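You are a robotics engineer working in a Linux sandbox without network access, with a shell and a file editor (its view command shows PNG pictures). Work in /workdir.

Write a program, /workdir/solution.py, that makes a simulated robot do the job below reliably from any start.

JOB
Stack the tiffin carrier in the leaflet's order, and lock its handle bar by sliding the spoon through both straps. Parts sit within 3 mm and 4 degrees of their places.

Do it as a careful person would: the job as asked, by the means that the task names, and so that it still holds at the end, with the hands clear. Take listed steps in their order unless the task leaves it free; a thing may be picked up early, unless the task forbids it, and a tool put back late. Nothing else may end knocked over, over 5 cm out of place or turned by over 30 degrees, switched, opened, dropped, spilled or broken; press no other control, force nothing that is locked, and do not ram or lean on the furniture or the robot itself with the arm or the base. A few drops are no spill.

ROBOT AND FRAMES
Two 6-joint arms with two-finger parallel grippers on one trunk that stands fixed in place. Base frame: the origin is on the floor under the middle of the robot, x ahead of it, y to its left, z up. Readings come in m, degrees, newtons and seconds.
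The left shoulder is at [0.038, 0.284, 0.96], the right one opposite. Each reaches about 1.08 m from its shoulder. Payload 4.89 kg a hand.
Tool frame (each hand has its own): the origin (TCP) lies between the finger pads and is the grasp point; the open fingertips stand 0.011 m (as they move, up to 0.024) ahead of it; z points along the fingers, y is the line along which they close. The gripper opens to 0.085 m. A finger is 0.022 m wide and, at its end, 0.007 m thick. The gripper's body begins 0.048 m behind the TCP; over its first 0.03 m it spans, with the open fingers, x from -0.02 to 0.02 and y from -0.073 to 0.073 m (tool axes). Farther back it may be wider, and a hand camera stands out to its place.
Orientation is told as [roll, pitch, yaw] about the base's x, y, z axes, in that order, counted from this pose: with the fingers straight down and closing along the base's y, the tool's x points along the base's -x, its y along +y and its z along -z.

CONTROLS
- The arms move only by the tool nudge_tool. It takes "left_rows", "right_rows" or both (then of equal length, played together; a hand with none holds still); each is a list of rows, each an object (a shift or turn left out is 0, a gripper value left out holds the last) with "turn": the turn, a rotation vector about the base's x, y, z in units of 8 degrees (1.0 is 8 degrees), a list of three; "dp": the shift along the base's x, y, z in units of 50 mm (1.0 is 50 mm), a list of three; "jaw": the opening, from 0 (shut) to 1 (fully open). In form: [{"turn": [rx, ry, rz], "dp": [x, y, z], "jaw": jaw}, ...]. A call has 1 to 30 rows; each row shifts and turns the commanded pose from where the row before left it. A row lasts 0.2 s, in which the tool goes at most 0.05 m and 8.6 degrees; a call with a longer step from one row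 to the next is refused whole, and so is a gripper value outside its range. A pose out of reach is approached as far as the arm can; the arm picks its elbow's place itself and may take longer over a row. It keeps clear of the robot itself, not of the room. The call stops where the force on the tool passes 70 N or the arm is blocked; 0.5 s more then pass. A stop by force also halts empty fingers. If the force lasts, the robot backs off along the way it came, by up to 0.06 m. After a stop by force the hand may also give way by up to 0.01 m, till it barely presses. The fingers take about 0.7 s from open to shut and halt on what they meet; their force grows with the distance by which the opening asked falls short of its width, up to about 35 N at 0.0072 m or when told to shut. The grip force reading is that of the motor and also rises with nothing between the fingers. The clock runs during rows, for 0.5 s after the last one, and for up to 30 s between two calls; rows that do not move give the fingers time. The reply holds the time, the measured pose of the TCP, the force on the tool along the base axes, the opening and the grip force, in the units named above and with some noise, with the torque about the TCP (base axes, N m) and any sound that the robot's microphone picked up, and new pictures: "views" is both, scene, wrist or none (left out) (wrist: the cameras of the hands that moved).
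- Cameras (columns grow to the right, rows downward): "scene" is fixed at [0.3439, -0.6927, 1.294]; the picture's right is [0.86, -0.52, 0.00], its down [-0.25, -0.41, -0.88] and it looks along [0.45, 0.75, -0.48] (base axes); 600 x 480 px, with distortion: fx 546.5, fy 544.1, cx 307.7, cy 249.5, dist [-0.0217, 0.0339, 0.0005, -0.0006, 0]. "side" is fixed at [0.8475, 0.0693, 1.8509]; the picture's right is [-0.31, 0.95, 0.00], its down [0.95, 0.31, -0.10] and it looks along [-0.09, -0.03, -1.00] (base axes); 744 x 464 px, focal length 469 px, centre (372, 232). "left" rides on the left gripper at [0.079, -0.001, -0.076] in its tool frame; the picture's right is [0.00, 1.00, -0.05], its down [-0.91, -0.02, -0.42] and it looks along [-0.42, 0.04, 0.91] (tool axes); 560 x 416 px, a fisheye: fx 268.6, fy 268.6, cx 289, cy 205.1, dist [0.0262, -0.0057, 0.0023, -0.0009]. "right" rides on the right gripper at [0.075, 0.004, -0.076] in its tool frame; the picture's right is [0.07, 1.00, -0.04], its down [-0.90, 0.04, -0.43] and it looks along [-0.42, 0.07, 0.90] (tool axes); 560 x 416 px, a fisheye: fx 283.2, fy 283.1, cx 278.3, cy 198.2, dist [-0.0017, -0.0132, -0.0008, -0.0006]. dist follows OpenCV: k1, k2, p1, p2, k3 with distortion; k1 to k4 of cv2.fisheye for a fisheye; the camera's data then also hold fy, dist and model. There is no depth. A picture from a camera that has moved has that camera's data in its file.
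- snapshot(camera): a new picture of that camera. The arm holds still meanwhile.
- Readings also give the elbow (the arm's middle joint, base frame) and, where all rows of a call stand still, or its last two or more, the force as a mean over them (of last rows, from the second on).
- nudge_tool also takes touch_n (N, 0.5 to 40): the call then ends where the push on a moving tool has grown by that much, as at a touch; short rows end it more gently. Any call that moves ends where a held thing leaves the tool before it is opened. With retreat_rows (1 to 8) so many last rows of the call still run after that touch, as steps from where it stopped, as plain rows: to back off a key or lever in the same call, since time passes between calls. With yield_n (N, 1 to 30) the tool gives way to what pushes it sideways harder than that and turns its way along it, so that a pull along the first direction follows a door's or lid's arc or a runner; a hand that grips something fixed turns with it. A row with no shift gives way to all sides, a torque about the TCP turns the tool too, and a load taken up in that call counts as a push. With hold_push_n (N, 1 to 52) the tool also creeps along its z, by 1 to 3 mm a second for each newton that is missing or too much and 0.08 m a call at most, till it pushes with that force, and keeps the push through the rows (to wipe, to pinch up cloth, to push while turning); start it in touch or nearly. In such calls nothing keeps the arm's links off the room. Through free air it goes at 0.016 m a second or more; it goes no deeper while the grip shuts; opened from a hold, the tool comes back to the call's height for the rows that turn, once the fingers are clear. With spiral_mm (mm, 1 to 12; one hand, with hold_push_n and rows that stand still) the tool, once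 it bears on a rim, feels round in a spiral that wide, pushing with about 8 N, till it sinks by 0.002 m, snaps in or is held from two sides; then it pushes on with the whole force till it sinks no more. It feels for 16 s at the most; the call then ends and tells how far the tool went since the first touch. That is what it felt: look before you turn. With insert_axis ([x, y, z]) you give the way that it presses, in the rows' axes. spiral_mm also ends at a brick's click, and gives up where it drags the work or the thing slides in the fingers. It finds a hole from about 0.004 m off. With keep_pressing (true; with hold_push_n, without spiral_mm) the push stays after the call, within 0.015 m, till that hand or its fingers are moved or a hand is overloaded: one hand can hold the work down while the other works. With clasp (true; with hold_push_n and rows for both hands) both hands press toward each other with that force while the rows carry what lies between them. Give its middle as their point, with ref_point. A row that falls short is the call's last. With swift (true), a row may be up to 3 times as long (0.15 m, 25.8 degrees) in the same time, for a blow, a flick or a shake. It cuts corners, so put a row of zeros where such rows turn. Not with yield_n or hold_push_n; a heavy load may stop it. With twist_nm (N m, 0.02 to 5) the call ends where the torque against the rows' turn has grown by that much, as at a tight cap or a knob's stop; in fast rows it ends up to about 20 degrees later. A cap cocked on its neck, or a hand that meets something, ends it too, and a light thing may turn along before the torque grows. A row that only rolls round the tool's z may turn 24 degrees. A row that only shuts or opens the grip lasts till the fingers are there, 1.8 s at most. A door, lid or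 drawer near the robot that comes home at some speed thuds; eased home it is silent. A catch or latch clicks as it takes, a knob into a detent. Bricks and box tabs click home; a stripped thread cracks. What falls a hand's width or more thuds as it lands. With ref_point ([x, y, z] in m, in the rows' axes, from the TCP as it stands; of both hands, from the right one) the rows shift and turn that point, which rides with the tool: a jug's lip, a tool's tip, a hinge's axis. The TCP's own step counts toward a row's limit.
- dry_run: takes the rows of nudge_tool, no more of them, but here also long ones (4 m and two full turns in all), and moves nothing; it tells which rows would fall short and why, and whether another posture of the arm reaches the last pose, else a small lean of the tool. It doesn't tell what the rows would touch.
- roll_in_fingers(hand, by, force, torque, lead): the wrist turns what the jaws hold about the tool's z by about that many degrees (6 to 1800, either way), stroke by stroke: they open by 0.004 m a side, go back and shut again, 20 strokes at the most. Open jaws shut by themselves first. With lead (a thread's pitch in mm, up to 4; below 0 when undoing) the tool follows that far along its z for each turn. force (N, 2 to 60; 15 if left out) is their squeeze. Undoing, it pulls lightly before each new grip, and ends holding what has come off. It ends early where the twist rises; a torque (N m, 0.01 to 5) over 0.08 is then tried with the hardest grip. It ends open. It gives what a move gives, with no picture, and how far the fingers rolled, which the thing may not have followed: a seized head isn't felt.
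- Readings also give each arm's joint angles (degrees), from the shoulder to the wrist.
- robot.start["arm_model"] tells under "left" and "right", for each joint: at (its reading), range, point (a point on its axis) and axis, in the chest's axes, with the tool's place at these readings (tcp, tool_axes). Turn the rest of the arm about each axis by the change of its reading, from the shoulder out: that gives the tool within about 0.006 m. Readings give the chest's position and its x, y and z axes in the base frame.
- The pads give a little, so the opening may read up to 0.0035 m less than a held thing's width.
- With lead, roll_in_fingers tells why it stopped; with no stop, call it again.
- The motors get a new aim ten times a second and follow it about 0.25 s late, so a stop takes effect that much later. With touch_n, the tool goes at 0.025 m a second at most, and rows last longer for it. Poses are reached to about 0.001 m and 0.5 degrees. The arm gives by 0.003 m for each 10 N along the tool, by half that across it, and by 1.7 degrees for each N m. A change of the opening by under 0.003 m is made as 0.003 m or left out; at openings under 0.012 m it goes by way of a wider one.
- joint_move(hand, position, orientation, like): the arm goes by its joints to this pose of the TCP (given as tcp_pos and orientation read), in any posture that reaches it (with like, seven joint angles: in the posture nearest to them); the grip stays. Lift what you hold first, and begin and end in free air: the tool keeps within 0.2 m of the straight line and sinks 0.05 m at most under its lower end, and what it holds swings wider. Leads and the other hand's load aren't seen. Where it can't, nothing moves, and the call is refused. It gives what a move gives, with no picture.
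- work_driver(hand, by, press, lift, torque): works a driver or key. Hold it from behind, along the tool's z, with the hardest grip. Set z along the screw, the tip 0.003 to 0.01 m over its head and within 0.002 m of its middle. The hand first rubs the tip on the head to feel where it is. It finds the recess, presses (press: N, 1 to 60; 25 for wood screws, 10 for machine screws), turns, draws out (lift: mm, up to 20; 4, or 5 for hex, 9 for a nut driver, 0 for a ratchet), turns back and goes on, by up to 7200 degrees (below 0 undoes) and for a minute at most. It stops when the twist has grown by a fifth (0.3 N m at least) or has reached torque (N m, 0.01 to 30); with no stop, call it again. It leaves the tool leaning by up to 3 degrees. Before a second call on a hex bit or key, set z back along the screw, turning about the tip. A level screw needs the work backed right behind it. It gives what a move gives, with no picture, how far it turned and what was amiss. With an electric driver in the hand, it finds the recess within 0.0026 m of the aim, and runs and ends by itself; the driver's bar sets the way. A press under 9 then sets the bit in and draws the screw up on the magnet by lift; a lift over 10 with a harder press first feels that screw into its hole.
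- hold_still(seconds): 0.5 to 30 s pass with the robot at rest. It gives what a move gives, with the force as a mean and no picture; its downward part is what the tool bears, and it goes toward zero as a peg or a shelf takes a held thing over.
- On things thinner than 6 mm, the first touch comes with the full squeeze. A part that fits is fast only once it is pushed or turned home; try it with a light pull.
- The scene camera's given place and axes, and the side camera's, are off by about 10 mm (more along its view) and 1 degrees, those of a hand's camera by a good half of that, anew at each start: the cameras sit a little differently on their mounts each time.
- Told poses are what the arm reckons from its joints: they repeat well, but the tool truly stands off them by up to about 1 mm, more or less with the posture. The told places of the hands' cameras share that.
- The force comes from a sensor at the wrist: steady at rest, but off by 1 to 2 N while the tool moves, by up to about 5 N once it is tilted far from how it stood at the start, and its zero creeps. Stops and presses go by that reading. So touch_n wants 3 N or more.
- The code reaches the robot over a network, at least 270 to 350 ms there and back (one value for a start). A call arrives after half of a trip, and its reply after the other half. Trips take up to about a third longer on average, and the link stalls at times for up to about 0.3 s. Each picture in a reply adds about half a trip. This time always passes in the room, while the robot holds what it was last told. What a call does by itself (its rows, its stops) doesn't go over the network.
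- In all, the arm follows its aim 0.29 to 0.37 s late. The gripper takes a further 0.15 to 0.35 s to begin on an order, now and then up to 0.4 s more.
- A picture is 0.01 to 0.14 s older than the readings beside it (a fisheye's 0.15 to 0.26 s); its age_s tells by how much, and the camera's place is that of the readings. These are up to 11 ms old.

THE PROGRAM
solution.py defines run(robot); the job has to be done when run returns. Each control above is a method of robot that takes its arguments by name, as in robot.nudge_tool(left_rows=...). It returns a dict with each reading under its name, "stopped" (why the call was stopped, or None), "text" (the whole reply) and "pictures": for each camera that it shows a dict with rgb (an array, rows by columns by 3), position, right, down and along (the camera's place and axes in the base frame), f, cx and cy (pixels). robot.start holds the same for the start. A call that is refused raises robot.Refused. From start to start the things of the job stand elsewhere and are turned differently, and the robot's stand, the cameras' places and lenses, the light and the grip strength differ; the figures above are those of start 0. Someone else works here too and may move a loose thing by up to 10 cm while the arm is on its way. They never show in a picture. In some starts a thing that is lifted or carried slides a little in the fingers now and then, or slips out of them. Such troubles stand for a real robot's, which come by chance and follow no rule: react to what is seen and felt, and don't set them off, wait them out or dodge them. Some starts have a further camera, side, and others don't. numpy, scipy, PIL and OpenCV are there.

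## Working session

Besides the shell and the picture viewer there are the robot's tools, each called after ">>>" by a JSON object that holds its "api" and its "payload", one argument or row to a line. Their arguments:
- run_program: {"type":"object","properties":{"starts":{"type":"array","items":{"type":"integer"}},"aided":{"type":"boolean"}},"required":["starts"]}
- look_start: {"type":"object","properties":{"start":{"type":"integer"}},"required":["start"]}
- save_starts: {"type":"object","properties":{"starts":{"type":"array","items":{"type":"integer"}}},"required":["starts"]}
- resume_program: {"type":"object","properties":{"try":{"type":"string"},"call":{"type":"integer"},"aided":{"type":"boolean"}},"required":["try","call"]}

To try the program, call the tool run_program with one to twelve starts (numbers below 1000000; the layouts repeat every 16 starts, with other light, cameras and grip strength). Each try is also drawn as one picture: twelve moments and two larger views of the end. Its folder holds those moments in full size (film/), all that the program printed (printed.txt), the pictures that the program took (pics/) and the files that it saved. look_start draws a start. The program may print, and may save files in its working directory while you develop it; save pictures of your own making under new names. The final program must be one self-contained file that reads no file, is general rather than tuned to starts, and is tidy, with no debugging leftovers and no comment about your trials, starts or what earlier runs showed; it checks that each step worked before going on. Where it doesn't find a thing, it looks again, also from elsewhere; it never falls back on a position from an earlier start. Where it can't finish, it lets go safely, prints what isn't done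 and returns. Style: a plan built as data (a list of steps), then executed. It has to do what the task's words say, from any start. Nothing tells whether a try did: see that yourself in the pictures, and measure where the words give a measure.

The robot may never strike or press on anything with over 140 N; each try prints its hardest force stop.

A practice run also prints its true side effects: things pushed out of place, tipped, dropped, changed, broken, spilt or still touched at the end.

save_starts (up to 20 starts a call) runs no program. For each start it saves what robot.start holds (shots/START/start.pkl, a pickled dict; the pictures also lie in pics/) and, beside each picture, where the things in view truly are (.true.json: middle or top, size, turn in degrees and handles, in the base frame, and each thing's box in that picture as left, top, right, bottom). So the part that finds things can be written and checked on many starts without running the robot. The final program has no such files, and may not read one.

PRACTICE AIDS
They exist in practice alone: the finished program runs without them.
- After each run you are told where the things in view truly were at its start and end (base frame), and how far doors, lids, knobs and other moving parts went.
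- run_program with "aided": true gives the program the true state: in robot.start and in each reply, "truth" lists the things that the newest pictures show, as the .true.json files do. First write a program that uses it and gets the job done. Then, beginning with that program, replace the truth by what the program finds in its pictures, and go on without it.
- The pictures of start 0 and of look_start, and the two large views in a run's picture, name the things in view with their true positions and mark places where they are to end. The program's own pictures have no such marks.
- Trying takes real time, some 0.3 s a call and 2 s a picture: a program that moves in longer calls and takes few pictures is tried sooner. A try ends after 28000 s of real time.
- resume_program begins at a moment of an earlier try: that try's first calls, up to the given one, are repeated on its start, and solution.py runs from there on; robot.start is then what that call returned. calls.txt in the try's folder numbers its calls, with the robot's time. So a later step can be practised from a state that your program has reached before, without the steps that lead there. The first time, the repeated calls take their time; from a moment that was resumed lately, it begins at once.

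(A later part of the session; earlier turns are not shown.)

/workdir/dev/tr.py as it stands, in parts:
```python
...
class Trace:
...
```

>>> {"api": "run_program", "payload": {
  "starts": [243,256,257,260,261,264,265,268,270,271],
  "aided": true
}}

```text
start 243: the program ran to its end; ended at 949 s after 413 calls; force stops 0; side effects: none; picture: runs/028_start243/film.png
truly, at the start (base frame, m): tiffin carrier frame middle [0.717, 0.094, 0.843], turned -90.0 degrees; tomato rice tier middle [0.743, 0.423, 0.767], turned -148.0 degrees; divider plate middle [0.885, 0.267, 0.75], turned 17.0 degrees; lemon rice tier middle [0.733, -0.126, 0.767], turned 172.0 degrees; divider plate middle [0.915, 0.385, 0.75], turned -86.0 degrees; green beans tier middle [0.695, 0.298, 0.767], turned 107.0 degrees; divider plate middle [0.887, -0.101, 0.75], turned -86.0 degrees; curd rice tier middle [0.878, 0.069, 0.767], turned 168.0 degrees; tiffin carrier lid middle [0.971, -0.228, 0.757], turned -99.0 degrees; handle bar middle [1.022, 0.508, 0.762], turned -60.0 degrees; locking spoon middle [0.812, -0.333, 0.767], turned 150.0 degrees; wooden spoon rest middle [0.815, -0.336, 0.756], turned 135.0 degrees
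truly, at the end (base frame, m): tiffin carrier frame middle [0.717, 0.094, 0.843], turned -90.0 degrees; tomato rice tier middle [0.717, 0.094, 0.77], turned 109.0 degrees; divider plate middle [0.717, 0.094, 0.788], turned -13.0 degrees; lemon rice tier middle [0.718, 0.094, 0.807], turned -129.0 degrees; divider plate middle [0.717, 0.094, 0.864], turned -147.0 degrees; green beans tier middle [0.718, 0.094, 0.845], turned 32.0 degrees; divider plate middle [0.718, 0.094, 0.826], turned -56.0 degrees; curd rice tier middle [0.718, 0.094, 0.883], turned 91.0 degrees; tiffin carrier lid middle [0.717, 0.095, 0.911], turned -44.0 degrees; handle bar middle [0.717, 0.094, 0.94], turned -90.0 degrees; locking spoon middle [0.816, -0.276, 0.747], turned 171.0 degrees
Could not slide the spoon through both straps: the spoon slipped out of the fingers.
Could not slide the spoon through both straps: the fingers missed the spoon.
Could not slide the spoon through both straps: the fingers missed the spoon.
Could not slide the spoon through both straps: the fingers missed the spoon.
Could not slide the spoon through both straps: the fingers missed the spoon.
Not done: slide the spoon through both straps; push the spoon home.

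start 256: the program ran to its end; ended at 1357 s after 572 calls; force stops 0; side effects: none; picture: runs/028_start256/film.png
truly, at the start (base frame, m): tiffin carrier frame middle [0.748, 0.074, 0.842], turned 179.0 degrees; tomato rice tier middle [0.641, 0.178, 0.766], turned -81.0 degrees; divider plate middle [0.877, 0.23, 0.75], turned -90.0 degrees; lemon rice tier middle [0.741, -0.207, 0.766], turned -96.0 degrees; divider plate middle [0.844, 0.38, 0.75], turned -149.0 degrees; green beans tier middle [0.673, -0.095, 0.766], turned -20.0 degrees; divider plate middle [0.887, 0.057, 0.75], turned 178.0 degrees; curd rice tier middle [0.628, 0.368, 0.766], turned 33.0 degrees; tiffin carrier lid middle [0.913, -0.072, 0.756], turned 101.0 degrees; handle bar middle [0.726, 0.354, 0.762], turned 93.0 degrees; locking spoon middle [0.857, -0.336, 0.767], turned -153.0 degrees
truly, at the end (base frame, m): tiffin carrier frame middle [0.751, 0.071, 0.842], turned -89.0 degrees; tomato rice tier middle [0.75, 0.072, 0.769], turned -141.0 degrees; divider plate middle [0.751, 0.071, 0.825], turned -119.0 degrees; lemon rice tier middle [0.751, 0.072, 0.806], turned 9.0 degrees; divider plate middle [0.751, 0.072, 0.862], turned 152.0 degrees; green beans tier middle [0.751, 0.071, 0.844], turned 8.0 degrees; divider plate middle [0.75, 0.071, 0.788], turned 149.0 degrees; curd rice tier middle [0.751, 0.071, 0.881], turned 35.0 degrees; tiffin carrier lid middle [0.75, 0.073, 0.908], turned 162.0 degrees; handle bar middle [0.751, 0.07, 0.937], turned 90.0 degrees; locking spoon middle [0.75, 0.086, 0.924], turned 92.0 degrees
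Could not stack the third tier: the tier is not where it was.
Could not stack the fourth tier: the tier slipped out of the fingers.
Could not put on the lid: the lid slipped out of the fingers.
Could not slide the spoon through both straps: the spoon was upside down and had to be turned over first.
Could not slide the spoon through both straps: the fingers missed the spoon.
Could not slide the spoon through both straps: the spoon was upside down and had to be turned over first.
The tiffin carrier is stacked and locked.

start 257: the program ran to its end; ended at 870 s after 371 calls; force stops 0; side effects: none; picture: runs/028_start257/film.png
truly, at the start (base frame, m): tiffin carrier frame middle [0.821, 0.096, 0.847], turned -94.0 degrees; tomato rice tier middle [0.702, -0.045, 0.77], turned 3.0 degrees; divider plate middle [0.849, 0.237, 0.753], turned -101.0 degrees; lemon rice tier middle [0.664, 0.314, 0.77], turned -165.0 degrees; divider plate middle [0.89, 0.359, 0.753], turned -164.0 degrees; green beans tier middle [0.664, 0.086, 0.77], turned -130.0 degrees; divider plate middle [0.839, -0.051, 0.753], turned -12.0 degrees; curd rice tier middle [0.634, -0.214, 0.77], turned 42.0 degrees; tiffin carrier lid middle [0.837, -0.198, 0.76], turned -91.0 degrees; handle bar middle [0.847, 0.509, 0.765], turned 171.0 degrees; locking spoon middle [0.819, -0.322, 0.772], turned 157.0 degrees; wooden spoon rest middle [0.821, -0.323, 0.759], turned 157.0 degrees
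truly, at the end (base frame, m): tiffin carrier frame middle [0.76, 0.051, 0.847], turned -91.0 degrees; tomato rice tier middle [0.761, 0.051, 0.773], turned 50.0 degrees; divider plate middle [0.76, 0.051, 0.829], turned -132.0 degrees; lemon rice tier middle [0.761, 0.051, 0.811], turned 120.0 degrees; divider plate middle [0.761, 0.051, 0.867], turned 136.0 degrees; green beans tier middle [0.761, 0.052, 0.849], turned 169.0 degrees; divider plate middle [0.761, 0.052, 0.792], turned 18.0 degrees; curd rice tier middle [0.762, 0.052, 0.886], turned 88.0 degrees; tiffin carrier lid middle [0.761, 0.052, 0.914], turned -32.0 degrees; handle bar middle [0.761, 0.051, 0.943], turned 90.0 degrees; locking spoon middle [0.761, 0.038, 0.93], turned -90.0 degrees
Could not slide the spoon through both straps: the spoon was upside down and had to be turned over first.
The tiffin carrier is stacked and locked.

start 260: the program ran to its end; ended at 1227 s after 492 calls; force stops 0; side effects: none; picture: runs/028_start260/film.png
truly, at the start (base frame, m): tiffin carrier frame middle [0.826, 0.041, 0.835], turned -104.0 degrees; tomato rice tier middle [0.751, -0.18, 0.759], turned -119.0 degrees; divider plate middle [0.882, 0.214, 0.743], turned 27.0 degrees; lemon rice tier middle [0.706, 0.317, 0.759], turned 80.0 degrees; divider plate middle [0.815, 0.352, 0.743], turned 9.0 degrees; green beans tier middle [0.754, 0.22, 0.759], turned -98.0 degrees; divider plate middle [0.93, -0.107, 0.743], turned -74.0 degrees; curd rice tier middle [0.721, -0.005, 0.759], turned -98.0 degrees; tiffin carrier lid middle [0.897, -0.23, 0.749], turned -85.0 degrees; handle bar middle [0.694, 0.439, 0.755], turned -1.0 degrees; locking spoon middle [0.81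, -0.338, 0.759], turned -177.0 degrees; wooden spoon rest middle [0.812, -0.333, 0.748], turned -167.0 degrees
truly, at the end (base frame, m): tiffin carrier frame middle [0.72, 0.11, 0.835], turned -90.0 degrees; tomato rice tier middle [0.72, 0.11, 0.762], turned -46.0 degrees; divider plate middle [0.721, 0.109, 0.781], turned -4.0 degrees; lemon rice tier middle [0.72, 0.109, 0.8], turned 18.0 degrees; divider plate middle [0.72, 0.11, 0.818], turned -37.0 degrees; green beans tier middle [0.721, 0.11, 0.837], turned -174.0 degrees; divider plate middle [0.721, 0.11, 0.856], turned -30.0 degrees; curd rice tier middle [0.721, 0.11, 0.875], turned -145.0 degrees; tiffin carrier lid middle [0.721, 0.111, 0.902], turned -20.0 degrees; handle bar middle [0.721, 0.11, 0.931], turned -90.0 degrees; locking spoon middle [0.721, 0.125, 0.918], turned 89.0 degrees
Could not stack the third tier: the tier is not where it was.
Could not put on the lid: the lid slipped out of the fingers.
Could not slide the spoon through both straps: the spoon was upside down and had to be turned over first.
Could not slide the spoon through both straps: the spoon was upside down and had to be turned over first.
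The tiffin carrier is stacked and locked.

start 261: the program ran to its end; ended at 1106 s after 474 calls; force stops 0; side effects: none; picture: runs/028_start261/film.png
truly, at the start (base frame, m): tiffin carrier frame middle [0.91, 0.048, 0.834], turned 166.0 degrees; tomato rice tier middle [0.661, -0.235, 0.755], turned -93.0 degrees; divider plate middle [0.879, 0.236, 0.737], turned -92.0 degrees; lemon rice tier middle [0.691, -0.119, 0.755], turned -75.0 degrees; divider plate middle [0.798, 0.404, 0.737], turned -93.0 degrees; green beans tier middle [0.716, 0.227, 0.755], turned 46.0 degrees; divider plate middle [0.894, -0.107, 0.737], turned -102.0 degrees; curd rice tier middle [0.766, 0.093, 0.755], turned 43.0 degrees; tiffin carrier lid middle [0.915, -0.272, 0.744], turned -104.0 degrees; handle bar middle [0.912, 0.553, 0.75], turned 138.0 degrees; locking spoon middle [0.792, -0.386, 0.756], turned -161.0 degrees; wooden spoon rest middle [0.793, -0.386, 0.743], turned -161.0 degrees
truly, at the end (base frame, m): tiffin carrier frame middle [0.78, -0.03, 0.834], turned 91.0 degrees; tomato rice tier middle [0.78, -0.03, 0.758], turned -50.0 degrees; divider plate middle [0.781, -0.03, 0.816], turned -122.0 degrees; lemon rice tier middle [0.781, -0.03, 0.797], turned -17.0 degrees; divider plate middle [0.781, -0.03, 0.855], turned -153.0 degrees; green beans tier middle [0.781, -0.03, 0.836], turned -27.0 degrees; divider plate middle [0.78, -0.03, 0.777], turned -87.0 degrees; curd rice tier middle [0.781, -0.03, 0.875], turned 32.0 degrees; tiffin carrier lid middle [0.781, -0.03, 0.903], turned -44.0 degrees; handle bar middle [0.779, -0.029, 0.934], turned 91.0 degrees; locking spoon middle [0.781, -0.047, 0.92], turned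 -88.0 degrees
Could not stack the fourth tier: the tier is not where it was.
Could not slide the spoon through both straps: the spoon was upside down and had to be turned over first.
Could not slide the spoon through both straps: the spoon was upside down and had to be turned over first.
The tiffin carrier is stacked and locked.

start 264: the program ran to its end; ended at 1158 s after 473 calls; force stops 0; side effects: none; picture: runs/028_start264/film.png
truly, at the start (base frame, m): tiffin carrier frame middle [0.803, 0.132, 0.85], turned -100.0 degrees; tomato rice tier middle [0.699, -0.191, 0.772], turned -144.0 degrees; divider plate middle [0.934, 0.306, 0.755], turned 18.0 degrees; lemon rice tier middle [0.942, 0.104, 0.772], turned 2.0 degrees; divider plate middle [0.952, 0.448, 0.755], turned -72.0 degrees; green beans tier middle [0.69, 0.031, 0.772], turned 156.0 degrees; divider plate middle [0.822, -0.048, 0.755], turned 80.0 degrees; curd rice tier middle [0.771, 0.273, 0.772], turned -106.0 degrees; tiffin carrier lid middle [0.982, -0.157, 0.762], turned 169.0 degrees; handle bar middle [0.748, 0.423, 0.767], turned 39.0 degrees; locking spoon middle [0.882, -0.31, 0.773], turned -175.0 degrees; wooden spoon rest middle [0.884, -0.31, 0.761], turned -175.0 degrees
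truly, at the end (base frame, m): tiffin carrier frame middle [0.751, 0.071, 0.85], turned -90.0 degrees; tomato rice tier middle [0.752, 0.071, 0.775], turned -85.0 degrees; divider plate middle [0.751, 0.071, 0.832], turned -28.0 degrees; lemon rice tier middle [0.75, 0.071, 0.813], turned 0.0 degrees; divider plate middle [0.751, 0.071, 0.871], turned -133.0 degrees; green beans tier middle [0.75, 0.071, 0.852], turned 170.0 degrees; divider plate middle [0.751, 0.071, 0.794], turned 111.0 degrees; curd rice tier middle [0.751, 0.072, 0.89], turned -167.0 degrees; tiffin carrier lid middle [0.75, 0.072, 0.918], turned -117.0 degrees; handle bar middle [0.752, 0.07, 0.948], turned -91.0 degrees; locking spoon middle [0.752, 0.056, 0.935], turned -91.0 degrees
Could not stack the third tier: the tier is not where it was.
Could not slide the spoon through both straps: the spoon was upside down and had to be turned over first.
Could not slide the spoon through both straps: the spoon was upside down and had to be turned over first.
The tiffin carrier is stacked and locked.

start 265: the program ran to its end; ended at 1104 s after 458 calls; force stops 0; side effects: none; picture: runs/028_start265/film.png
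truly, at the start (base frame, m): tiffin carrier frame middle [0.829, 0.059, 0.839], turned 53.0 degrees; tomato rice tier middle [0.696, 0.341, 0.763], turned 46.0 degrees; divider plate middle [0.857, 0.248, 0.747], turned -111.0 degrees; lemon rice tier middle [0.683, 0.039, 0.763], turned -68.0 degrees; divider plate middle [0.86, 0.434, 0.747], turned 44.0 degrees; green beans tier middle [0.681, 0.165, 0.763], turned -155.0 degrees; divider plate middle [0.849, -0.106, 0.747], turned 9.0 degrees; curd rice tier middle [0.704, -0.152, 0.763], turned 26.0 degrees; tiffin carrier lid middle [0.91, -0.238, 0.753], turned -70.0 degrees; handle bar middle [0.707, 0.449, 0.759], turned 30.0 degrees; locking spoon middle [0.9, -0.337, 0.764], turned -158.0 degrees; wooden spoon rest middle [0.901, -0.336, 0.752], turned -158.0 degrees
truly, at the end (base frame, m): tiffin carrier frame middle [0.79, 0.01, 0.839], turned 90.0 degrees; tomato rice tier middle [0.79, 0.011, 0.766], turned -14.0 degrees; divider plate middle [0.79, 0.009, 0.822], turned -141.0 degrees; lemon rice tier middle [0.791, 0.01, 0.803], turned -128.0 degrees; divider plate middle [0.79, 0.01, 0.859], turned -18.0 degrees; green beans tier middle [0.79, 0.009, 0.841], turned 144.0 degrees; divider plate middle [0.79, 0.01, 0.785], turned 55.0 degrees; curd rice tier middle [0.79, 0.011, 0.878], turned 71.0 degrees; tiffin carrier lid middle [0.79, 0.011, 0.905], turned -9.0 degrees; handle bar middle [0.791, 0.009, 0.934], turned -90.0 degrees; locking spoon middle [0.79, 0.023, 0.921], turned 89.0 degrees
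Could not stand the frame within reach: the frame is not where it was.
Could not slide the spoon through both straps: the spoon was upside down and had to be turned over first.
Could not slide the spoon through both straps: the spoon was upside down and had to be turned over first.
The tiffin carrier is stacked and locked.

start 268: the program ran to its end; ended at 1044 s after 418 calls; force stops 0; side effects: none; picture: runs/028_start268/film.png
truly, at the start (base frame, m): tiffin carrier frame middle [0.849, -0.073, 0.835], turned -70.0 degrees; tomato rice tier middle [0.736, 0.04, 0.757], turned -19.0 degrees; divider plate middle [0.882, 0.063, 0.74], turned 53.0 degrees; lemon rice tier middle [0.703, -0.218, 0.757], turned 177.0 degrees; divider plate middle [0.919, 0.242, 0.74], turned -50.0 degrees; green beans tier middle [0.765, -0.383, 0.757], turned -13.0 degrees; divider plate middle [0.843, -0.206, 0.74], turned -115.0 degrees; curd rice tier middle [0.765, 0.216, 0.757], turned 67.0 degrees; tiffin carrier lid middle [0.917, -0.376, 0.747], turned -77.0 degrees; handle bar middle [0.737, 0.368, 0.752], turned 134.0 degrees; locking spoon middle [0.796, -0.516, 0.758], turned -158.0 degrees
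truly, at the end (base frame, m): tiffin carrier frame middle [0.738, -0.09, 0.835], turned -90.0 degrees; tomato rice tier middle [0.739, -0.091, 0.76], turned -16.0 degrees; divider plate middle [0.739, -0.09, 0.817], turned 38.0 degrees; lemon rice tier middle [0.738, -0.091, 0.798], turned -167.0 degrees; divider plate middle [0.739, -0.091, 0.855], turned -95.0 degrees; green beans tier middle [0.739, -0.09, 0.836], turned 79.0 degrees; divider plate middle [0.739, -0.09, 0.779], turned -83.0 degrees; curd rice tier middle [0.739, -0.09, 0.875], turned 7.0 degrees; tiffin carrier lid middle [0.74, -0.089, 0.902], turned -2.0 degrees; handle bar middle [0.739, -0.09, 0.932], turned 91.0 degrees; locking spoon middle [0.739, -0.105, 0.919], turned -90.0 degrees
Could not slide the spoon through both straps: the spoon was upside down and had to be turned over first.
Could not slide the spoon through both straps: the spoon was upside down and had to be turned over first.
The tiffin carrier is stacked and locked.

start 270: the program ran to its end; ended at 1035 s after 444 calls; force stops 0; side effects: none; picture: runs/028_start270/film.png
truly, at the start (base frame, m): tiffin carrier frame middle [0.736, 0.054, 0.834], turned -2.0 degrees; tomato rice tier middle [0.702, -0.281, 0.758], turned -12.0 degrees; divider plate middle [0.901, 0.194, 0.742], turned -139.0 degrees; lemon rice tier middle [0.668, 0.209, 0.758], turned -85.0 degrees; divider plate middle [0.902, 0.305, 0.742], turned -12.0 degrees; green beans tier middle [0.641, 0.326, 0.758], turned -153.0 degrees; divider plate middle [0.881, 0.004, 0.742], turned 161.0 degrees; curd rice tier middle [0.693, -0.148, 0.758], turned 101.0 degrees; tiffin carrier lid middle [0.847, -0.254, 0.748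], turned -100.0 degrees; handle bar middle [0.659, 0.428, 0.754], turned 12.0 degrees; locking spoon middle [0.785, -0.397, 0.759], turned -143.0 degrees; wooden spoon rest middle [0.787, -0.396, 0.747], turned -143.0 degrees
truly, at the end (base frame, m): tiffin carrier frame middle [0.767, 0.064, 0.834], turned 89.0 degrees; tomato rice tier middle [0.768, 0.064, 0.761], turned 33.0 degrees; divider plate middle [0.772, 0.065, 0.817], turned -126.0 degrees; lemon rice tier middle [0.77, 0.065, 0.799], turned -145.0 degrees; divider plate middle [0.774, 0.065, 0.855], turned -64.0 degrees; green beans tier middle [0.773, 0.066, 0.836], turned 126.0 degrees; divider plate middle [0.769, 0.064, 0.78], turned 175.0 degrees; curd rice tier middle [0.775, 0.065, 0.874], turned 139.0 degrees; tiffin carrier lid middle [0.774, 0.064, 0.901], turned -48.0 degrees; handle bar middle [0.767, 0.063, 0.93], turned -92.0 degrees; locking spoon middle [0.767, 0.078, 0.917], turned 90.0 degrees
Could not slide the spoon through both straps: the spoon was upside down and had to be turned over first.
Could not slide the spoon through both straps: the spoon was upside down and had to be turned over first.
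The tiffin carrier is stacked and locked.

start 271: the program ran to its end; ended at 1187 s after 473 calls; force stops 0; side effects: none; picture: runs/028_start271/film.png
truly, at the start (base frame, m): tiffin carrier frame middle [0.854, -0.123, 0.84], turned 42.0 degrees; tomato rice tier middle [0.674, -0.065, 0.762], turned -88.0 degrees; divider plate middle [0.917, 0.073, 0.745], turned -86.0 degrees; lemon rice tier middle [0.676, -0.378, 0.762], turned 146.0 degrees; divider plate middle [0.837, 0.236, 0.745], turned -53.0 degrees; green beans tier middle [0.659, -0.2, 0.762], turned 90.0 degrees; divider plate middle [0.858, -0.256, 0.745], turned -114.0 degrees; curd rice tier middle [0.66, 0.097, 0.762], turned 0.0 degrees; tiffin carrier lid middle [0.867, -0.391, 0.751], turned -165.0 degrees; handle bar middle [0.715, 0.31, 0.757], turned 159.0 degrees; locking spoon middle [0.811, -0.55, 0.763], turned -173.0 degrees; wooden spoon rest middle [0.813, -0.55, 0.751], turned -173.0 degrees
truly, at the end (base frame, m): tiffin carrier frame middle [0.8, -0.011, 0.84], turned 91.0 degrees; tomato rice tier middle [0.8, -0.012, 0.765], turned -28.0 degrees; divider plate middle [0.801, -0.012, 0.784], turned -120.0 degrees; lemon rice tier middle [0.801, -0.011, 0.804], turned -140.0 degrees; divider plate middle [0.8, -0.011, 0.823], turned -83.0 degrees; green beans tier middle [0.801, -0.01, 0.842], turned 150.0 degrees; divider plate middle [0.801, -0.011, 0.861], turned -68.0 degrees; curd rice tier middle [0.801, -0.011, 0.881], turned -44.0 degrees; tiffin carrier lid middle [0.8, -0.01, 0.909], turned -90.0 degrees; handle bar middle [0.801, -0.01, 0.939], turned 91.0 degrees; locking spoon middle [0.802, -0.027, 0.925], turned -89.0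 degrees
Could not stack the first divider plate: the fingers do not find the divider plate at its height.
Could not slide the spoon through both straps: the spoon was upside down and had to be turned over first.
Could not slide the spoon through both straps: the spoon was upside down and had to be turned over first.
The tiffin carrier is stacked and locked.
```

```bash
cd /workdir; grep -h upside runs/028*/log.txt | grep -v TROUBLE; echo; sed -n '/thread_spoon/,$p' runs/028_start243/log.txt | head -40; echo; sed -n '/thread_spoon/,$p' runs/028_start256/log.txt | head -36
```

```text
  853   upside False [0.65 0.92] 109 err [-0.5 -0.0 -1.7] yaw 0.4 tilt 0.1/0
 1107   upside True [0.88 0.53 0.78 0.54] 142 err [-0.2 1.8 -2.5] yaw -0.4 tilt 0.0/180
 1267   upside False [0.63 0.9 ] 159 err [0.3 -3.6 -0.8] yaw -0.2 tilt 0.3/1
  634   upside False [0.65 0.92] 68 err [0.3 4.6 -4.1] yaw -0.3 tilt 0.1/1
  795   upside False [0.64 0.91] 85 err [0.7 1.5 -2.0] yaw -0.1 tilt 0.2/1
  811   upside False [0.66 0.92] 95 err [0.1 0.7 0.2] yaw -0.4 tilt 0.1/0
  983   upside True [0.74 0.57 0.69 0.55] 113 err [0.4 -0.4 -2.4] yaw -0.4 tilt 0.1/179
 1153   upside False [0.66 0.8 ] 130 err [-0.4 -4.9 -1.1] yaw -0.3 tilt 0.3/1
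  716   upside False [0.62 0.95] 85 err [-0.4 0.5 -0.8] yaw -0.1 tilt 0.3/0
  876   upside True [0.65 0.49 0.62 0.49] 103 err [-0.5 0.4 -3.3] yaw -0.3 tilt 0.1/180
 1033   upside False [0.57 0.89] 120 err [-0.6 2.6 -2.9] yaw 0.2 tilt 0.2/1
  743   upside False [0.63 0.91] 82 err [0.2 2.5 -2.6] yaw -0.1 tilt 0.3/1
  911   upside True [0.75 0.56 0.74 0.55] 100 err [-0.3 -0.7 -3.4] yaw -0.2 tilt 0.4/179
 1076   upside False [0.64 0.89] 117 err [-0.3 2.0 -2.4] yaw 0.2 tilt 0.2/1
  673   upside False [0.59 0.9 ] 79 err [0.1 0.9 -4.1] yaw -0.1 tilt 0.1/1
  848   upside True [0.9  0.57 0.75 0.59] 97 err [-0.2 0.6 -3.0] yaw 0.1 tilt 0.2/180
 1008   upside False [0.64 0.94] 114 err [0.6 -2.0 -2.8] yaw 0.0 tilt 0.2/1
  621   upside False [0.62 0.88] 66 err [0.7 0.4 -1.6] yaw -0.9 tilt 0.2/1
  793   upside True [0.9  0.6  0.78 0.55] 84 err [-0.1 0.0 -3.1] yaw 0.4 tilt 0.1/180
  961   upside False [0.67 0.85] 101 err [0.1 1.3 -2.3] yaw 0.4 tilt 0.1/1
  613   upside False [0.6 0.9] 68 err [-0.2 2.7 -2.4] yaw 0.1 tilt 0.1/1
  786   upside True [0.9  0.6  0.81 0.56] 86 err [0.0 -0.3 -2.9] yaw -0.1 tilt 0.2/180
  944   upside False [0.6  0.92] 103 err [-0.2 -4.2 -1.7] yaw -0.1 tilt 0.1/1
  772   upside False [0.6 0.9] 82 err [0.5 1.2 -0.8] yaw -0.1 tilt 0.1/0
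  942   upside True [0.57 0.49 0.57 0.58] 100 err [0.8 -0.1 -4.0] yaw 0.2 tilt 0.4/179
 1108   upside False [0.6  0.87] 117 err [-0.2 2.8 -1.8] yaw -0.4 tilt 0.1/1

  535 thread_spoon
  542   fit63 follow_pile frame [61] sup 0.73 moved [0.4 -0.8 0.0] [0.0 0.0 0.4] err [0.9 -0.2 0.4] yaw 0.6 tilt 0.0/0
  542 take spoon right lean0 
  547   fit64 locate spoon [62] sup 0.92 moved [0.8 -0.8 -0.0] [0.0 0.0 -0.0] err [0.8 -0.8 -0.8] yaw -0.0 tilt 0.0/0
  552   lower True [-0.3 -0.2 0.6] F [0.6, 0.2, 1.8]
  556   open_to 8.4 [-0.4, -0.5, 3.0]
  560   STOP right stopped in row 7 (right hand): the held thing left the tool; the commanded pose is now the measured one [] [0.0, 0.1, 1.1]
  560   TROUBLE thread_spoon the spoon slipped out of the fingers
  560 recover
  560 let_go right
  564 overview 
  626   fit65 follow_pile frame [75] sup 0.73 moved [-0.1 1.0 0.0] [0.0 0.0 -0.5] err [0.8 0.8 0.4] yaw 0.1 tilt 0.0/0
  626 thread_spoon
  639   fit66 follow_pile frame [76] sup 0.73 moved [-0.5 -1.0 0.0] [0.0 0.0 -0.1] err [0.3 -0.2 0.4] yaw -0.0 tilt 0.0/0
  639 take spoon right lean0 
  644   fit67 locate spoon [77] sup 0.87 moved [0.8 0.4 -0.3] [0.0 0.0 0.3] err [0.8 -0.1 -0.1] yaw 0.3 tilt 0.0/1
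  651   lower True [-0.4 0.8 3.8] F [-1.2, 0.1, 3.2]
  654   open_to 0.0 [0.1, 0.4, 1.7]
  654   TROUBLE take the fingers missed the spoon
  654   TROUBLE thread_spoon the fingers missed the spoon
  654 recover
  654 let_go right
  658 overview 
  721   fit68 follow_pile frame [90] sup 0.77 moved [0.2 0.7 0.0] [0.0 0.0 0.1] err [0.5 0.5 0.4] yaw 0.1 tilt 0.0/0
  721 thread_spoon
  735   fit69 follow_pile frame [91] sup 0.78 moved [0.1 -0.9 0.0] [0.0 0.0 0.2] err [0.6 -0.4 0.4] yaw 0.2 tilt 0.0/0
  735 take spoon right lean0 
  739   fit70 locate spoon [92] sup 0.87 moved [1.0 0.0 -0.2] [0.0 0.0 0.1] err [0.0 -0.5 -0.0] yaw 0.1 tilt 0.0/1
  747   lower True [-0.7 0.1 3.6] F [0.5, -0.3, 0.2]
  750   open_to 0.0 [0.5, -0.1, 0.5]
  750   TROUBLE take the fingers missed the spoon
  750   TROUBLE thread_spoon the fingers missed the spoon
  750 recover
  750 let_go right
  754 overview 
  818   fit71 follow_pile frame [105] sup 0.71 moved [-0.0 1.1 0.0] [0.0 0.0 -0.0] err [0.5 0.7 0.4] yaw 0.2 tilt 0.0/0
  818 thread_spoon
  832   fit72 follow_pile frame [106] sup 0.75 moved [-0.1 -0.7 0.0] [0.0 0.0 -0.3] err [0.4 -0.0 0.4] yaw -0.1 tilt 0.0/0
  832 take spoon right lean0 
  836   fit73 locate spoon [107] sup 0.88 moved [0.9 0.6 -0.2] [0.0 0.0 0.0] err [-0.1 0.1 -0.0] yaw 0.0 tilt 0.0/1

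  820 thread_spoon
  827   fit72 follow_pile frame [106] sup 0.65 moved [0.2 -0.4 0.0] [0.0 0.0 -0.1] err [0.1 0.5 -0.2] yaw 0.4 tilt 0.0/0
  827 take spoon right lean0 
  832   fit73 locate spoon [107] sup 0.90 moved [1.0 -0.1 -0.0] [0.0 0.0 0.3] err [-0.5 -0.1 -0.3] yaw 0.3 tilt 0.0/0
  838   lower False [-0.1 -0.1 -1.7] F [-0.3, -0.3, -0.1]
  841   open_to 8.5 [-0.2, -0.3, -0.3]
  848   fit74 check_length spoon [108] sup 0.74 moved [-0.1 0.2 2.1] [0.0 0.0 0.0] err [-0.6 -0.1 0.4] yaw 0.4 tilt 0.1/0
  853   upside False [0.65 0.92] 109 err [-0.5 -0.0 -1.7] yaw 0.4 tilt 0.1/0
  853 turn_over right
  858   meeting [680.0 240.0 964.7][0.4 0.9 -0.0][-0.0 -0.0 -1.0]
  887   open_to 8.5 [0.4, 1.8, -1.3]
  911   lower True [-0.1 -0.0 -0.3] F [0.7, 0.2, 0.0]
  911 let_go left
  915   TROUBLE thread_spoon the spoon was upside down and had to be turned over first
  915 recover
  915 overview 
  981   fit75 follow_pile frame [122] sup 0.73 moved [-0.3 0.7 0.0] [0.0 0.0 0.5] err [-0.3 1.2 -0.2] yaw 0.9 tilt 0.0/0
  981 thread_spoon
  989   fit76 follow_pile frame [123] sup 0.75 moved [-0.2 -0.0 0.0] [0.0 0.0 0.6] err [-0.5 1.2 -0.2] yaw 1.5 tilt 0.0/0
  989 take spoon left lean0 
  993   fit77 locate spoon [124] sup 0.77 moved [-3.3 0.0 -0.4] [0.0 0.0 0.6] err [-2.3 1.0 -1.7] yaw -0.4 tilt 0.0/180
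  999   lower False [-0.3 0.2 -0.3] F [1.4, 0.1, -0.4]
 1003   STOP left stopped in row 1 (left hand): the held thing left the tool; the commanded pose is now the measured one [] [1.7, 0.5, 0.7]
 1003   open_to 0.0 [1.7, 0.5, 0.7]
 1003   TROUBLE take the fingers missed the spoon
 1003   TROUBLE thread_spoon the fingers missed the spoon
 1003 recover
 1003 let_go left
 1007 overview 
 1070   fit78 follow_pile frame [137] sup 0.76 moved [0.3 0.2 0.0] [0.0 0.0 0.0] err [-0.2 1.4 -0.2] yaw 1.5 tilt 0.0/0
 1070 thread_spoon
 1078   fit79 follow_pile frame [138] sup 0.76 moved [-0.0 -0.3 0.0] [0.0 0.0 0.1] err [-0.2 1.1 -0.2] yaw 1.6 tilt 0.0/0
 1078 take spoon left lean0 
 1082   fit80 locate spoon [139] sup 0.78 moved [-1.9 0.2 -0.4] [0.0 0.0 -0.2] err [-1.4 1.2 -1.6] yaw -0.2 tilt 0.0/180
 1089   lower False [-0.2 -0.3 -2.3] F [1.4, -0.4, 0.3]
 1092   open_to 8.5 [1.1, 0.0, -0.1]
```

```bash
cd /workdir; sed -n '/stack lid/,$p' runs/028_start270/log.txt | cut -c1-150| head -90; echo; sed -n '/thread_spoon/,$p' runs/028_start257/log.txt | head -20
```

```text
  482 stack lid
  482 take lid right lean0 
  487   fit54 locate lid [56] sup 0.98 moved [-0.2 0.2 0.0] [0.0 0.0 0.0] err [0.8 0.7 -0.5] yaw 0.0 tilt 0.0/0
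  493   lower False [-0.3 -0.1 0.5] F [0.2, -0.1, 0.8]
  496   open_to 34.6 [-0.3, -0.4, 0.1]
  498   fit55 check_hold lid [57] sup 0.96 moved [0.1 0.4 -0.4] [-0.1 0.1 0.0] err [0.8 0.0 -0.6] yaw 0.0 tilt 0.2/0
  509   fit56 check_hold lid [58] sup 0.93 moved [0.7 -0.1 -0.1] [-0.1 -0.3 -0.0] err [-0.3 0.6 -1.0] yaw 0.0 tilt 0.3/0
  509   fit57 follow_pile frame [58] sup 0.80 moved [-0.8 0.1 0.0] [0.0 0.0 0.2] err [0.7 0.2 0.7] yaw -0.3 tilt 0.0/0
  514   fit58 check_hold lid [59] sup 0.96 moved [-0.5 0.4 -0.4] [0.4 0.1 -0.0] err [-0.4 0.4 -0.8] yaw 0.0 tilt 0.3/0
  523   lower True [0.8 0.5 -0.3] F [0.1, -0.4, 2.4]
  523 let_go right
  529   fit59 follow_pile frame [60] sup 0.72 moved [1.0 -0.1 0.0] [0.0 0.0 -0.3] err [1.7 0.1 0.7] yaw -0.7 tilt 0.0/0
  529   fit60 is_seated lid [60] sup 0.96 moved [0.3 -0.1 -0.3] [-0.0 -0.1 0.0] err [0.9 0.0 -0.9] yaw 0.0 tilt 0.1/0
  529   is_seated True [0.3 -0.1 -0.3]
  529 stack handle bar
  529 take handle bar left lean0 
  536   fit61 locate bar [61] sup 0.84 moved [0.6 -2.1 0.0] [0.0 0.0 -0.2] err [0.6 0.4 -1.2] yaw -0.2 tilt 0.0/0
  542   lower False [0.5 -0.6 0.7] F [0.5, 0.5, 0.0]
  545   open_to 24.7 [0.0, 0.5, -0.3]
  547   fit62 check_hold bar [62] sup 0.89 moved [-0.5 0.2 -0.5] [0.3 -0.1 -0.0] err [0.4 0.3 -0.3] yaw -0.3 tilt 0.3/0
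  555   fit63 check_hold bar [63] sup 0.77 moved [0.2 0.5 -0.9] [0.4 -0.2 -0.0] err [0.3 -1.1 -1.6] yaw 0.5 tilt 0.6/0
  555   fit64 follow_pile frame [63] sup 0.68 moved [-1.4 -0.8 0.0] [0.0 0.0 0.9] err [0.3 -0.7 0.7] yaw 0.3 tilt 0.0/0
  566   settle [-1.0 0.1 0.1]
  573   lower True [0.3 0.2 -0.9] F [0.3, 0.2, 0.0]
  573 let_go left
  580   fit65 follow_pile frame [64] sup 0.64 moved [0.4 -0.2 0.0] [0.0 0.0 1.4] err [0.8 -1.0 0.7] yaw 1.7 tilt 0.0/0
  580   fit66 is_seated bar [64] sup 0.76 moved [-0.8 0.6 -0.2] [1.0 -2.5 -0.8] err [-1.8 -0.6 -0.6] yaw 0.9 tilt 2.7/0
  580   is_seated True [-0.8 0.6 -0.2]
  580 thread_spoon
  588   fit67 follow_pile frame [65] sup 0.68 moved [0.8 0.2 0.0] [0.0 0.0 -0.2] err [1.6 -0.7 0.7] yaw 1.5 tilt 0.0/0
  588 take spoon right lean0 
  592   fit68 locate spoon [66] sup 0.84 moved [-0.1 1.7 -0.3] [0.0 0.0 0.5] err [1.4 1.2 -1.9] yaw -0.5 tilt 0.0/1
  598   lower False [-0.2 0.1 -0.9] F [-0.4, -0.2, 0.4]
  602   open_to 8.4 [-0.5, -0.6, 0.3]
  608   fit69 check_length spoon [67] sup 0.70 moved [0.1 0.7 -0.3] [0.0 0.0 0.0] err [-0.0 2.7 -3.7] yaw 0.1 tilt 0.1/1
  613   upside False [0.6 0.9] 68 err [-0.2 2.7 -2.4] yaw 0.1 tilt 0.1/1
  613 turn_over right
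  617   meeting [720.0 320.0 956.2][0.4 0.9 -0.0][0.9 -0.4 0.0]
  650   open_to 8.4 [2.0, 4.2, -0.9]
  681   lower True [-0.0 0.1 2.4] F [-0.4, 0.5, -0.2]
  681 let_go left
  685   TROUBLE thread_spoon the spoon was upside down and had to be turned over first
  685 recover
  685 overview 
  749   fit70 follow_pile frame [81] sup 0.61 moved [5.0 4.6 0.0] [0.0 0.0 -0.6] err [0.6 -0.1 0.7] yaw 1.9 tilt 0.0/0
  749 thread_spoon
  757   fit71 follow_pile frame [82] sup 0.62 moved [-0.1 0.0 0.0] [0.0 0.0 -0.2] err [0.5 -0.1 0.7] yaw 1.7 tilt 0.0/0
  757 take spoon left lean0 
  761   fit72 locate spoon [83] sup 0.72 moved [-1.1 0.4 -0.5] [0.0 0.0 0.7] err [-0.1 0.4 -2.3] yaw -0.3 tilt 0.0/180
  768   lower False [0.3 -0.4 -0.9] F [0.6, -0.3, -0.3]
  771   open_to 8.4 [0.6, -0.3, -0.2]
  778   fit73 check_length spoon [84] sup 0.78 moved [0.3 -0.3 -3.8] [0.0 0.0 0.0] err [0.3 -0.2 -6.8] yaw -0.1 tilt 0.2/180
  786   upside True [0.9  0.6  0.81 0.56] 86 err [0.0 -0.3 -2.9] yaw -0.1 tilt 0.2/180
  786 turn_over left
  791   meeting [720.0 240.0 956.2][-0.4 -0.9 -0.0][-0.9 0.4 0.0]
  818   open_to 8.4 [1.1, 3.1, 3.3]
  840   lower True [-0.5 -0.6 1.1] F [-0.6, -0.2, 0.6]
  840 let_go right
  844   TROUBLE thread_spoon the spoon was upside down and had to be turned over first
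  844 recover
  844 overview 
  908   fit74 follow_pile frame [99] sup 0.62 moved [-0.1 -0.0 0.0] [0.0 0.0 0.1] err [0.3 -0.1 0.7] yaw 1.9 tilt 0.0/0
  908 thread_spoon
  916   fit75 follow_pile frame [100] sup 0.59 moved [0.0 -0.2 0.0] [0.0 0.0 0.0] err [0.4 -0.3 0.7] yaw 1.9 tilt 0.0/0
  916 take spoon left lean0 
  920   fit76 locate spoon [101] sup 0.82 moved [1.0 0.8 -0.3] [0.0 0.0 -0.1] err [0.5 0.8 -1.0] yaw -0.1 tilt 0.0/1
  926   lower False [-0.2 0.1 -1.3] F [0.1, 0.1, -0.4]
  930   open_to 8.4 [-0.1, 0.3, -0.2]
  939   fit77 check_length spoon [102] sup 0.68 moved [0.4 -3.0 -3.7] [0.0 0.0 0.0] err [0.2 -4.1 -5.4] yaw -0.1 tilt 0.1/1
  944   upside False [0.6  0.92] 103 err [-0.2 -4.2 -1.7] yaw -0.1 tilt 0.1/1
  947   fit78 check_length spoon [104] sup 0.69 moved [0.5 1.7 -1.6] [0.0 0.0 0.0] err [0.3 -2.5 -3.4] yaw -0.1 tilt 0.1/1
  947   fit79 watch lid [105] sup 0.54 moved [-0.0 0.4 0.2] [0.0 0.0 0.0] err [-6.4 -0.9 -0.4] yaw 0.0 tilt 0.0/0
  947   watch True F [-0.6, 0.3, -1.2] spoon err [-0.2 -2.5 -1.7] yaw -0.1 tilt 0.1/1
  947   fit80 check_hold spoon [105] sup 0.76 moved [-0.0 1.0 2.5] [1.7 0.0 -0.0] err [-0.2 -1.4 0.8] yaw -0.1 tilt 1.9/1
  953   settle [-0.1 0.2 -0.7]
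  953   fit81 check_length spoon [106] sup 0.76 moved [0.4 -0.4 -4.7] [0.0 0.0 0.0] err [-0.0 -2.0 -4.3] yaw -0.1 tilt 0.1/0
  953   fit82 watch lid [107] sup 0.54 moved [0.0 -0.0 0.3] [0.0 0.0 0.0] err [-6.4 -1.0 -0.4] yaw 0.0 tilt 0.0/0
  953   watch True F [0.4, -0.6, -1.2] spoon err [-0.4 -2.0 0.4] yaw -0.1 tilt 0.1/0
  953   fit83 check_hold spoon [107] sup 0.74 moved [-0.0 0.9 -0.1] [-0.0 -0.0 -0.0] err [-0.5 -1.1 0.3] yaw -0.1 tilt 0.1/0
  958   fit84 check_length spoon [108] sup 0.75 moved [0.1 -0.6 -4.4] [0.0 0.0 0.0] err [-0.6 -1.4 -3.7] yaw -0.1 tilt 0.3/1
  958   fit85 watch lid [109] sup 0.52 moved [-0.0 0.0 0.3] [0.0 0.0 0.0] err [-6.4 -0.9 -0.3] yaw 0.0 tilt 0.0/0
  958   watch True F [0.1, 0.9, -0.9] spoon err [-0.7 -1.4 0.7] yaw -0.1 tilt 0.3/1
  964   settle [-0.4 -0.0 -0.4]
  966   fit86 watch lid [110] sup 0.49 moved [0.1 -3.8 1.5] [0.0 0.0 0.0] err [-7.3 -0.7 -0.1] yaw 0.0 tilt 0.0/1
  966   watch False F [-0.5, 3.7, -0.9] spoon err [0.1 -1.2 0.4] yaw -0.1 tilt 0.2/0
  970   fit87 watch lid [111] sup 0.51 moved [-0.0 3.0 0.2] [0.0 0.0 0.0] err [-6.3 -0.7 -0.5] yaw 0.0 tilt 0.0/0
  970   watch False F [-0.3, -0.6, -1.1] spoon err [0.2 -1.4 0.9] yaw -0.1 tilt 0.5/1
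  972   fit88 check_length spoon [112] sup 0.75 moved [0.1 0.2 -4.3] [0.0 0.0 0.0] err [-0.1 -1.2 -4.2] yaw -0.0 tilt 0.2/1
  972   fit89 watch lid [113] sup 0.51 moved [0.0 -0.1 0.3] [0.0 0.0 0.0] err [-6.3 -0.9 -0.3] yaw 0.0 tilt 0.0/0
  972   watch True F [0.7, 0.3, -1.4] spoon err [-0.3 -1.2 0.1] yaw -0.0 tilt 0.2/1

  598 thread_spoon
  606   fit67 follow_pile frame [65] sup 0.73 moved [0.9 0.6 0.0] [0.0 0.0 0.5] err [1.6 0.6 -1.0] yaw 0.7 tilt 0.0/0
  606 take spoon right lean0 
  611   fit68 locate spoon [66] sup 0.85 moved [1.4 0.1 0.1] [0.0 0.0 1.0] err [1.9 -0.4 -2.7] yaw -0.0 tilt 0.0/1
  617   lower False [0.1 0.3 -1.9] F [0.8, 0.4, 0.5]
  621   open_to 8.4 [0.2, 0.3, 0.7]
  628   fit69 check_length spoon [67] sup 0.68 moved [-0.3 2.6 0.5] [0.0 0.0 0.0] err [-0.0 4.6 -4.6] yaw -0.3 tilt 0.1/1
  634   upside False [0.65 0.92] 68 err [0.3 4.6 -4.1] yaw -0.3 tilt 0.1/1
  634 turn_over right
  638   meeting [680.0 -160.0 967.8][-0.4 0.9 -0.0][-0.9 -0.4 -0.0]
  666   open_to 0.0 [-1.0, 1.9, -1.5]
  687   lower True [0.7 0.8 -2.3] F [0.7, 0.4, 1.5]
  687 let_go right
  691   TROUBLE thread_spoon the spoon was upside down and had to be turned over first
  691 recover
  691 overview 
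  756   fit70 follow_pile frame [81] sup 0.79 moved [-1.1 -0.4 0.0] [0.0 0.0 -0.3] err [0.6 0.3 -1.0] yaw 0.4 tilt 0.0/0
  756 thread_spoon
  769   fit71 follow_pile frame [82] sup 0.72 moved [0.8 0.7 0.0] [0.0 0.0 0.5] err [1.4 0.9 -1.0] yaw 0.9 tilt 0.0/0
  769 take spoon right lean0 
```

```bash
cd /workdir/dev; python tr.py 028_start243 '[62,77,92,107]' 2 1.0; python - <<'E'
from tr import *
T=Trace('028_start270')
for i in range(65,83):
    w,h,g,p,t=T.D['pics'][i]; print(i,w,h,[(x['name'][-5:],np.round(x['centre'],3).tolist()) for x in t or [] if x['name'][-3:] in('ame','lid','oon')])
for m in T.D['moves']:
    if 608<m[2]<690: print(m)
E
```

```text
65 look_from right [('frame', [0.761, 0.06, 0.834]), ('r lid', [0.762, 0.06, 0.901]), ('spoon', [0.785, -0.397, 0.759])]
66 take right [('frame', [0.761, 0.06, 0.834]), ('r lid', [0.762, 0.06, 0.901]), ('spoon', [0.785, -0.397, 0.759])]
67 check_length right [('frame', [0.761, 0.06, 0.834]), ('r lid', [0.762, 0.06, 0.901]), ('spoon', [0.767, -0.112, 0.921])]
68 look_from left [('frame', [0.761, 0.06, 0.834]), ('r lid', [0.762, 0.06, 0.901]), ('spoon', [0.767, -0.112, 0.92])]
69 overview left [('frame', [0.767, 0.064, 0.834]), ('r lid', [0.774, 0.065, 0.901]), ('spoon', [0.688, 0.36, 0.74])]
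70 overview left [('frame', [0.767, 0.064, 0.834]), ('r lid', [0.774, 0.065, 0.901]), ('spoon', [0.688, 0.36, 0.74])]
71 overview left [('frame', [0.767, 0.064, 0.834]), ('r lid', [0.774, 0.065, 0.901]), ('spoon', [0.688, 0.36, 0.74])]
72 overview left [('frame', [0.767, 0.064, 0.834]), ('r lid', [0.774, 0.065, 0.901]), ('spoon', [0.688, 0.36, 0.74])]
73 overview left [('frame', [0.767, 0.064, 0.834]), ('r lid', [0.774, 0.065, 0.901]), ('spoon', [0.688, 0.36, 0.74])]
74 overview left [('frame', [0.767, 0.064, 0.834]), ('r lid', [0.774, 0.065, 0.901]), ('spoon', [0.688, 0.36, 0.74])]
75 overview right [('frame', [0.767, 0.064, 0.834]), ('r lid', [0.774, 0.065, 0.901]), ('spoon', [0.688, 0.36, 0.74])]
76 overview right [('frame', [0.767, 0.064, 0.834]), ('r lid', [0.774, 0.065, 0.901]), ('spoon', [0.688, 0.36, 0.74])]
77 overview right [('frame', [0.767, 0.064, 0.834]), ('r lid', [0.774, 0.065, 0.901]), ('spoon', [0.688, 0.36, 0.74])]
78 overview right [('frame', [0.767, 0.064, 0.834]), ('r lid', [0.774, 0.065, 0.901]), ('spoon', [0.688, 0.36, 0.74])]
79 overview right [('frame', [0.767, 0.064, 0.834]), ('r lid', [0.774, 0.065, 0.901]), ('spoon', [0.688, 0.36, 0.74])]
80 overview right [('frame', [0.767, 0.064, 0.834]), ('r lid', [0.774, 0.065, 0.901]), ('spoon', [0.688, 0.36, 0.74])]
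81 look_from left [('frame', [0.767, 0.064, 0.834]), ('r lid', [0.774, 0.065, 0.901]), ('spoon', [0.688, 0.36, 0.74])]
82 look_from left [('frame', [0.767, 0.064, 0.834]), ('r lid', [0.774, 0.065, 0.901]), ('spoon', [0.688, 0.36, 0.74])]
('turn_over', 'left', 647.9, array([0.7  , 0.378, 0.956]), array([0.7  , 0.378, 0.956]))
('turn_over', 'right', 653.7, array([0.699, 0.275, 0.956]), array([0.698, 0.275, 0.956]))
('lift', 'left', 664.4, array([0.7  , 0.378, 0.976]), array([0.7  , 0.378, 0.977]))
('lower', 'left', 680.8, array([0.69 , 0.36 , 0.757]), array([0.69 , 0.36 , 0.763]))
('let_go', 'left', 684.7, array([0.69 , 0.36 , 0.826]), array([0.69 , 0.36 , 0.826]))
```

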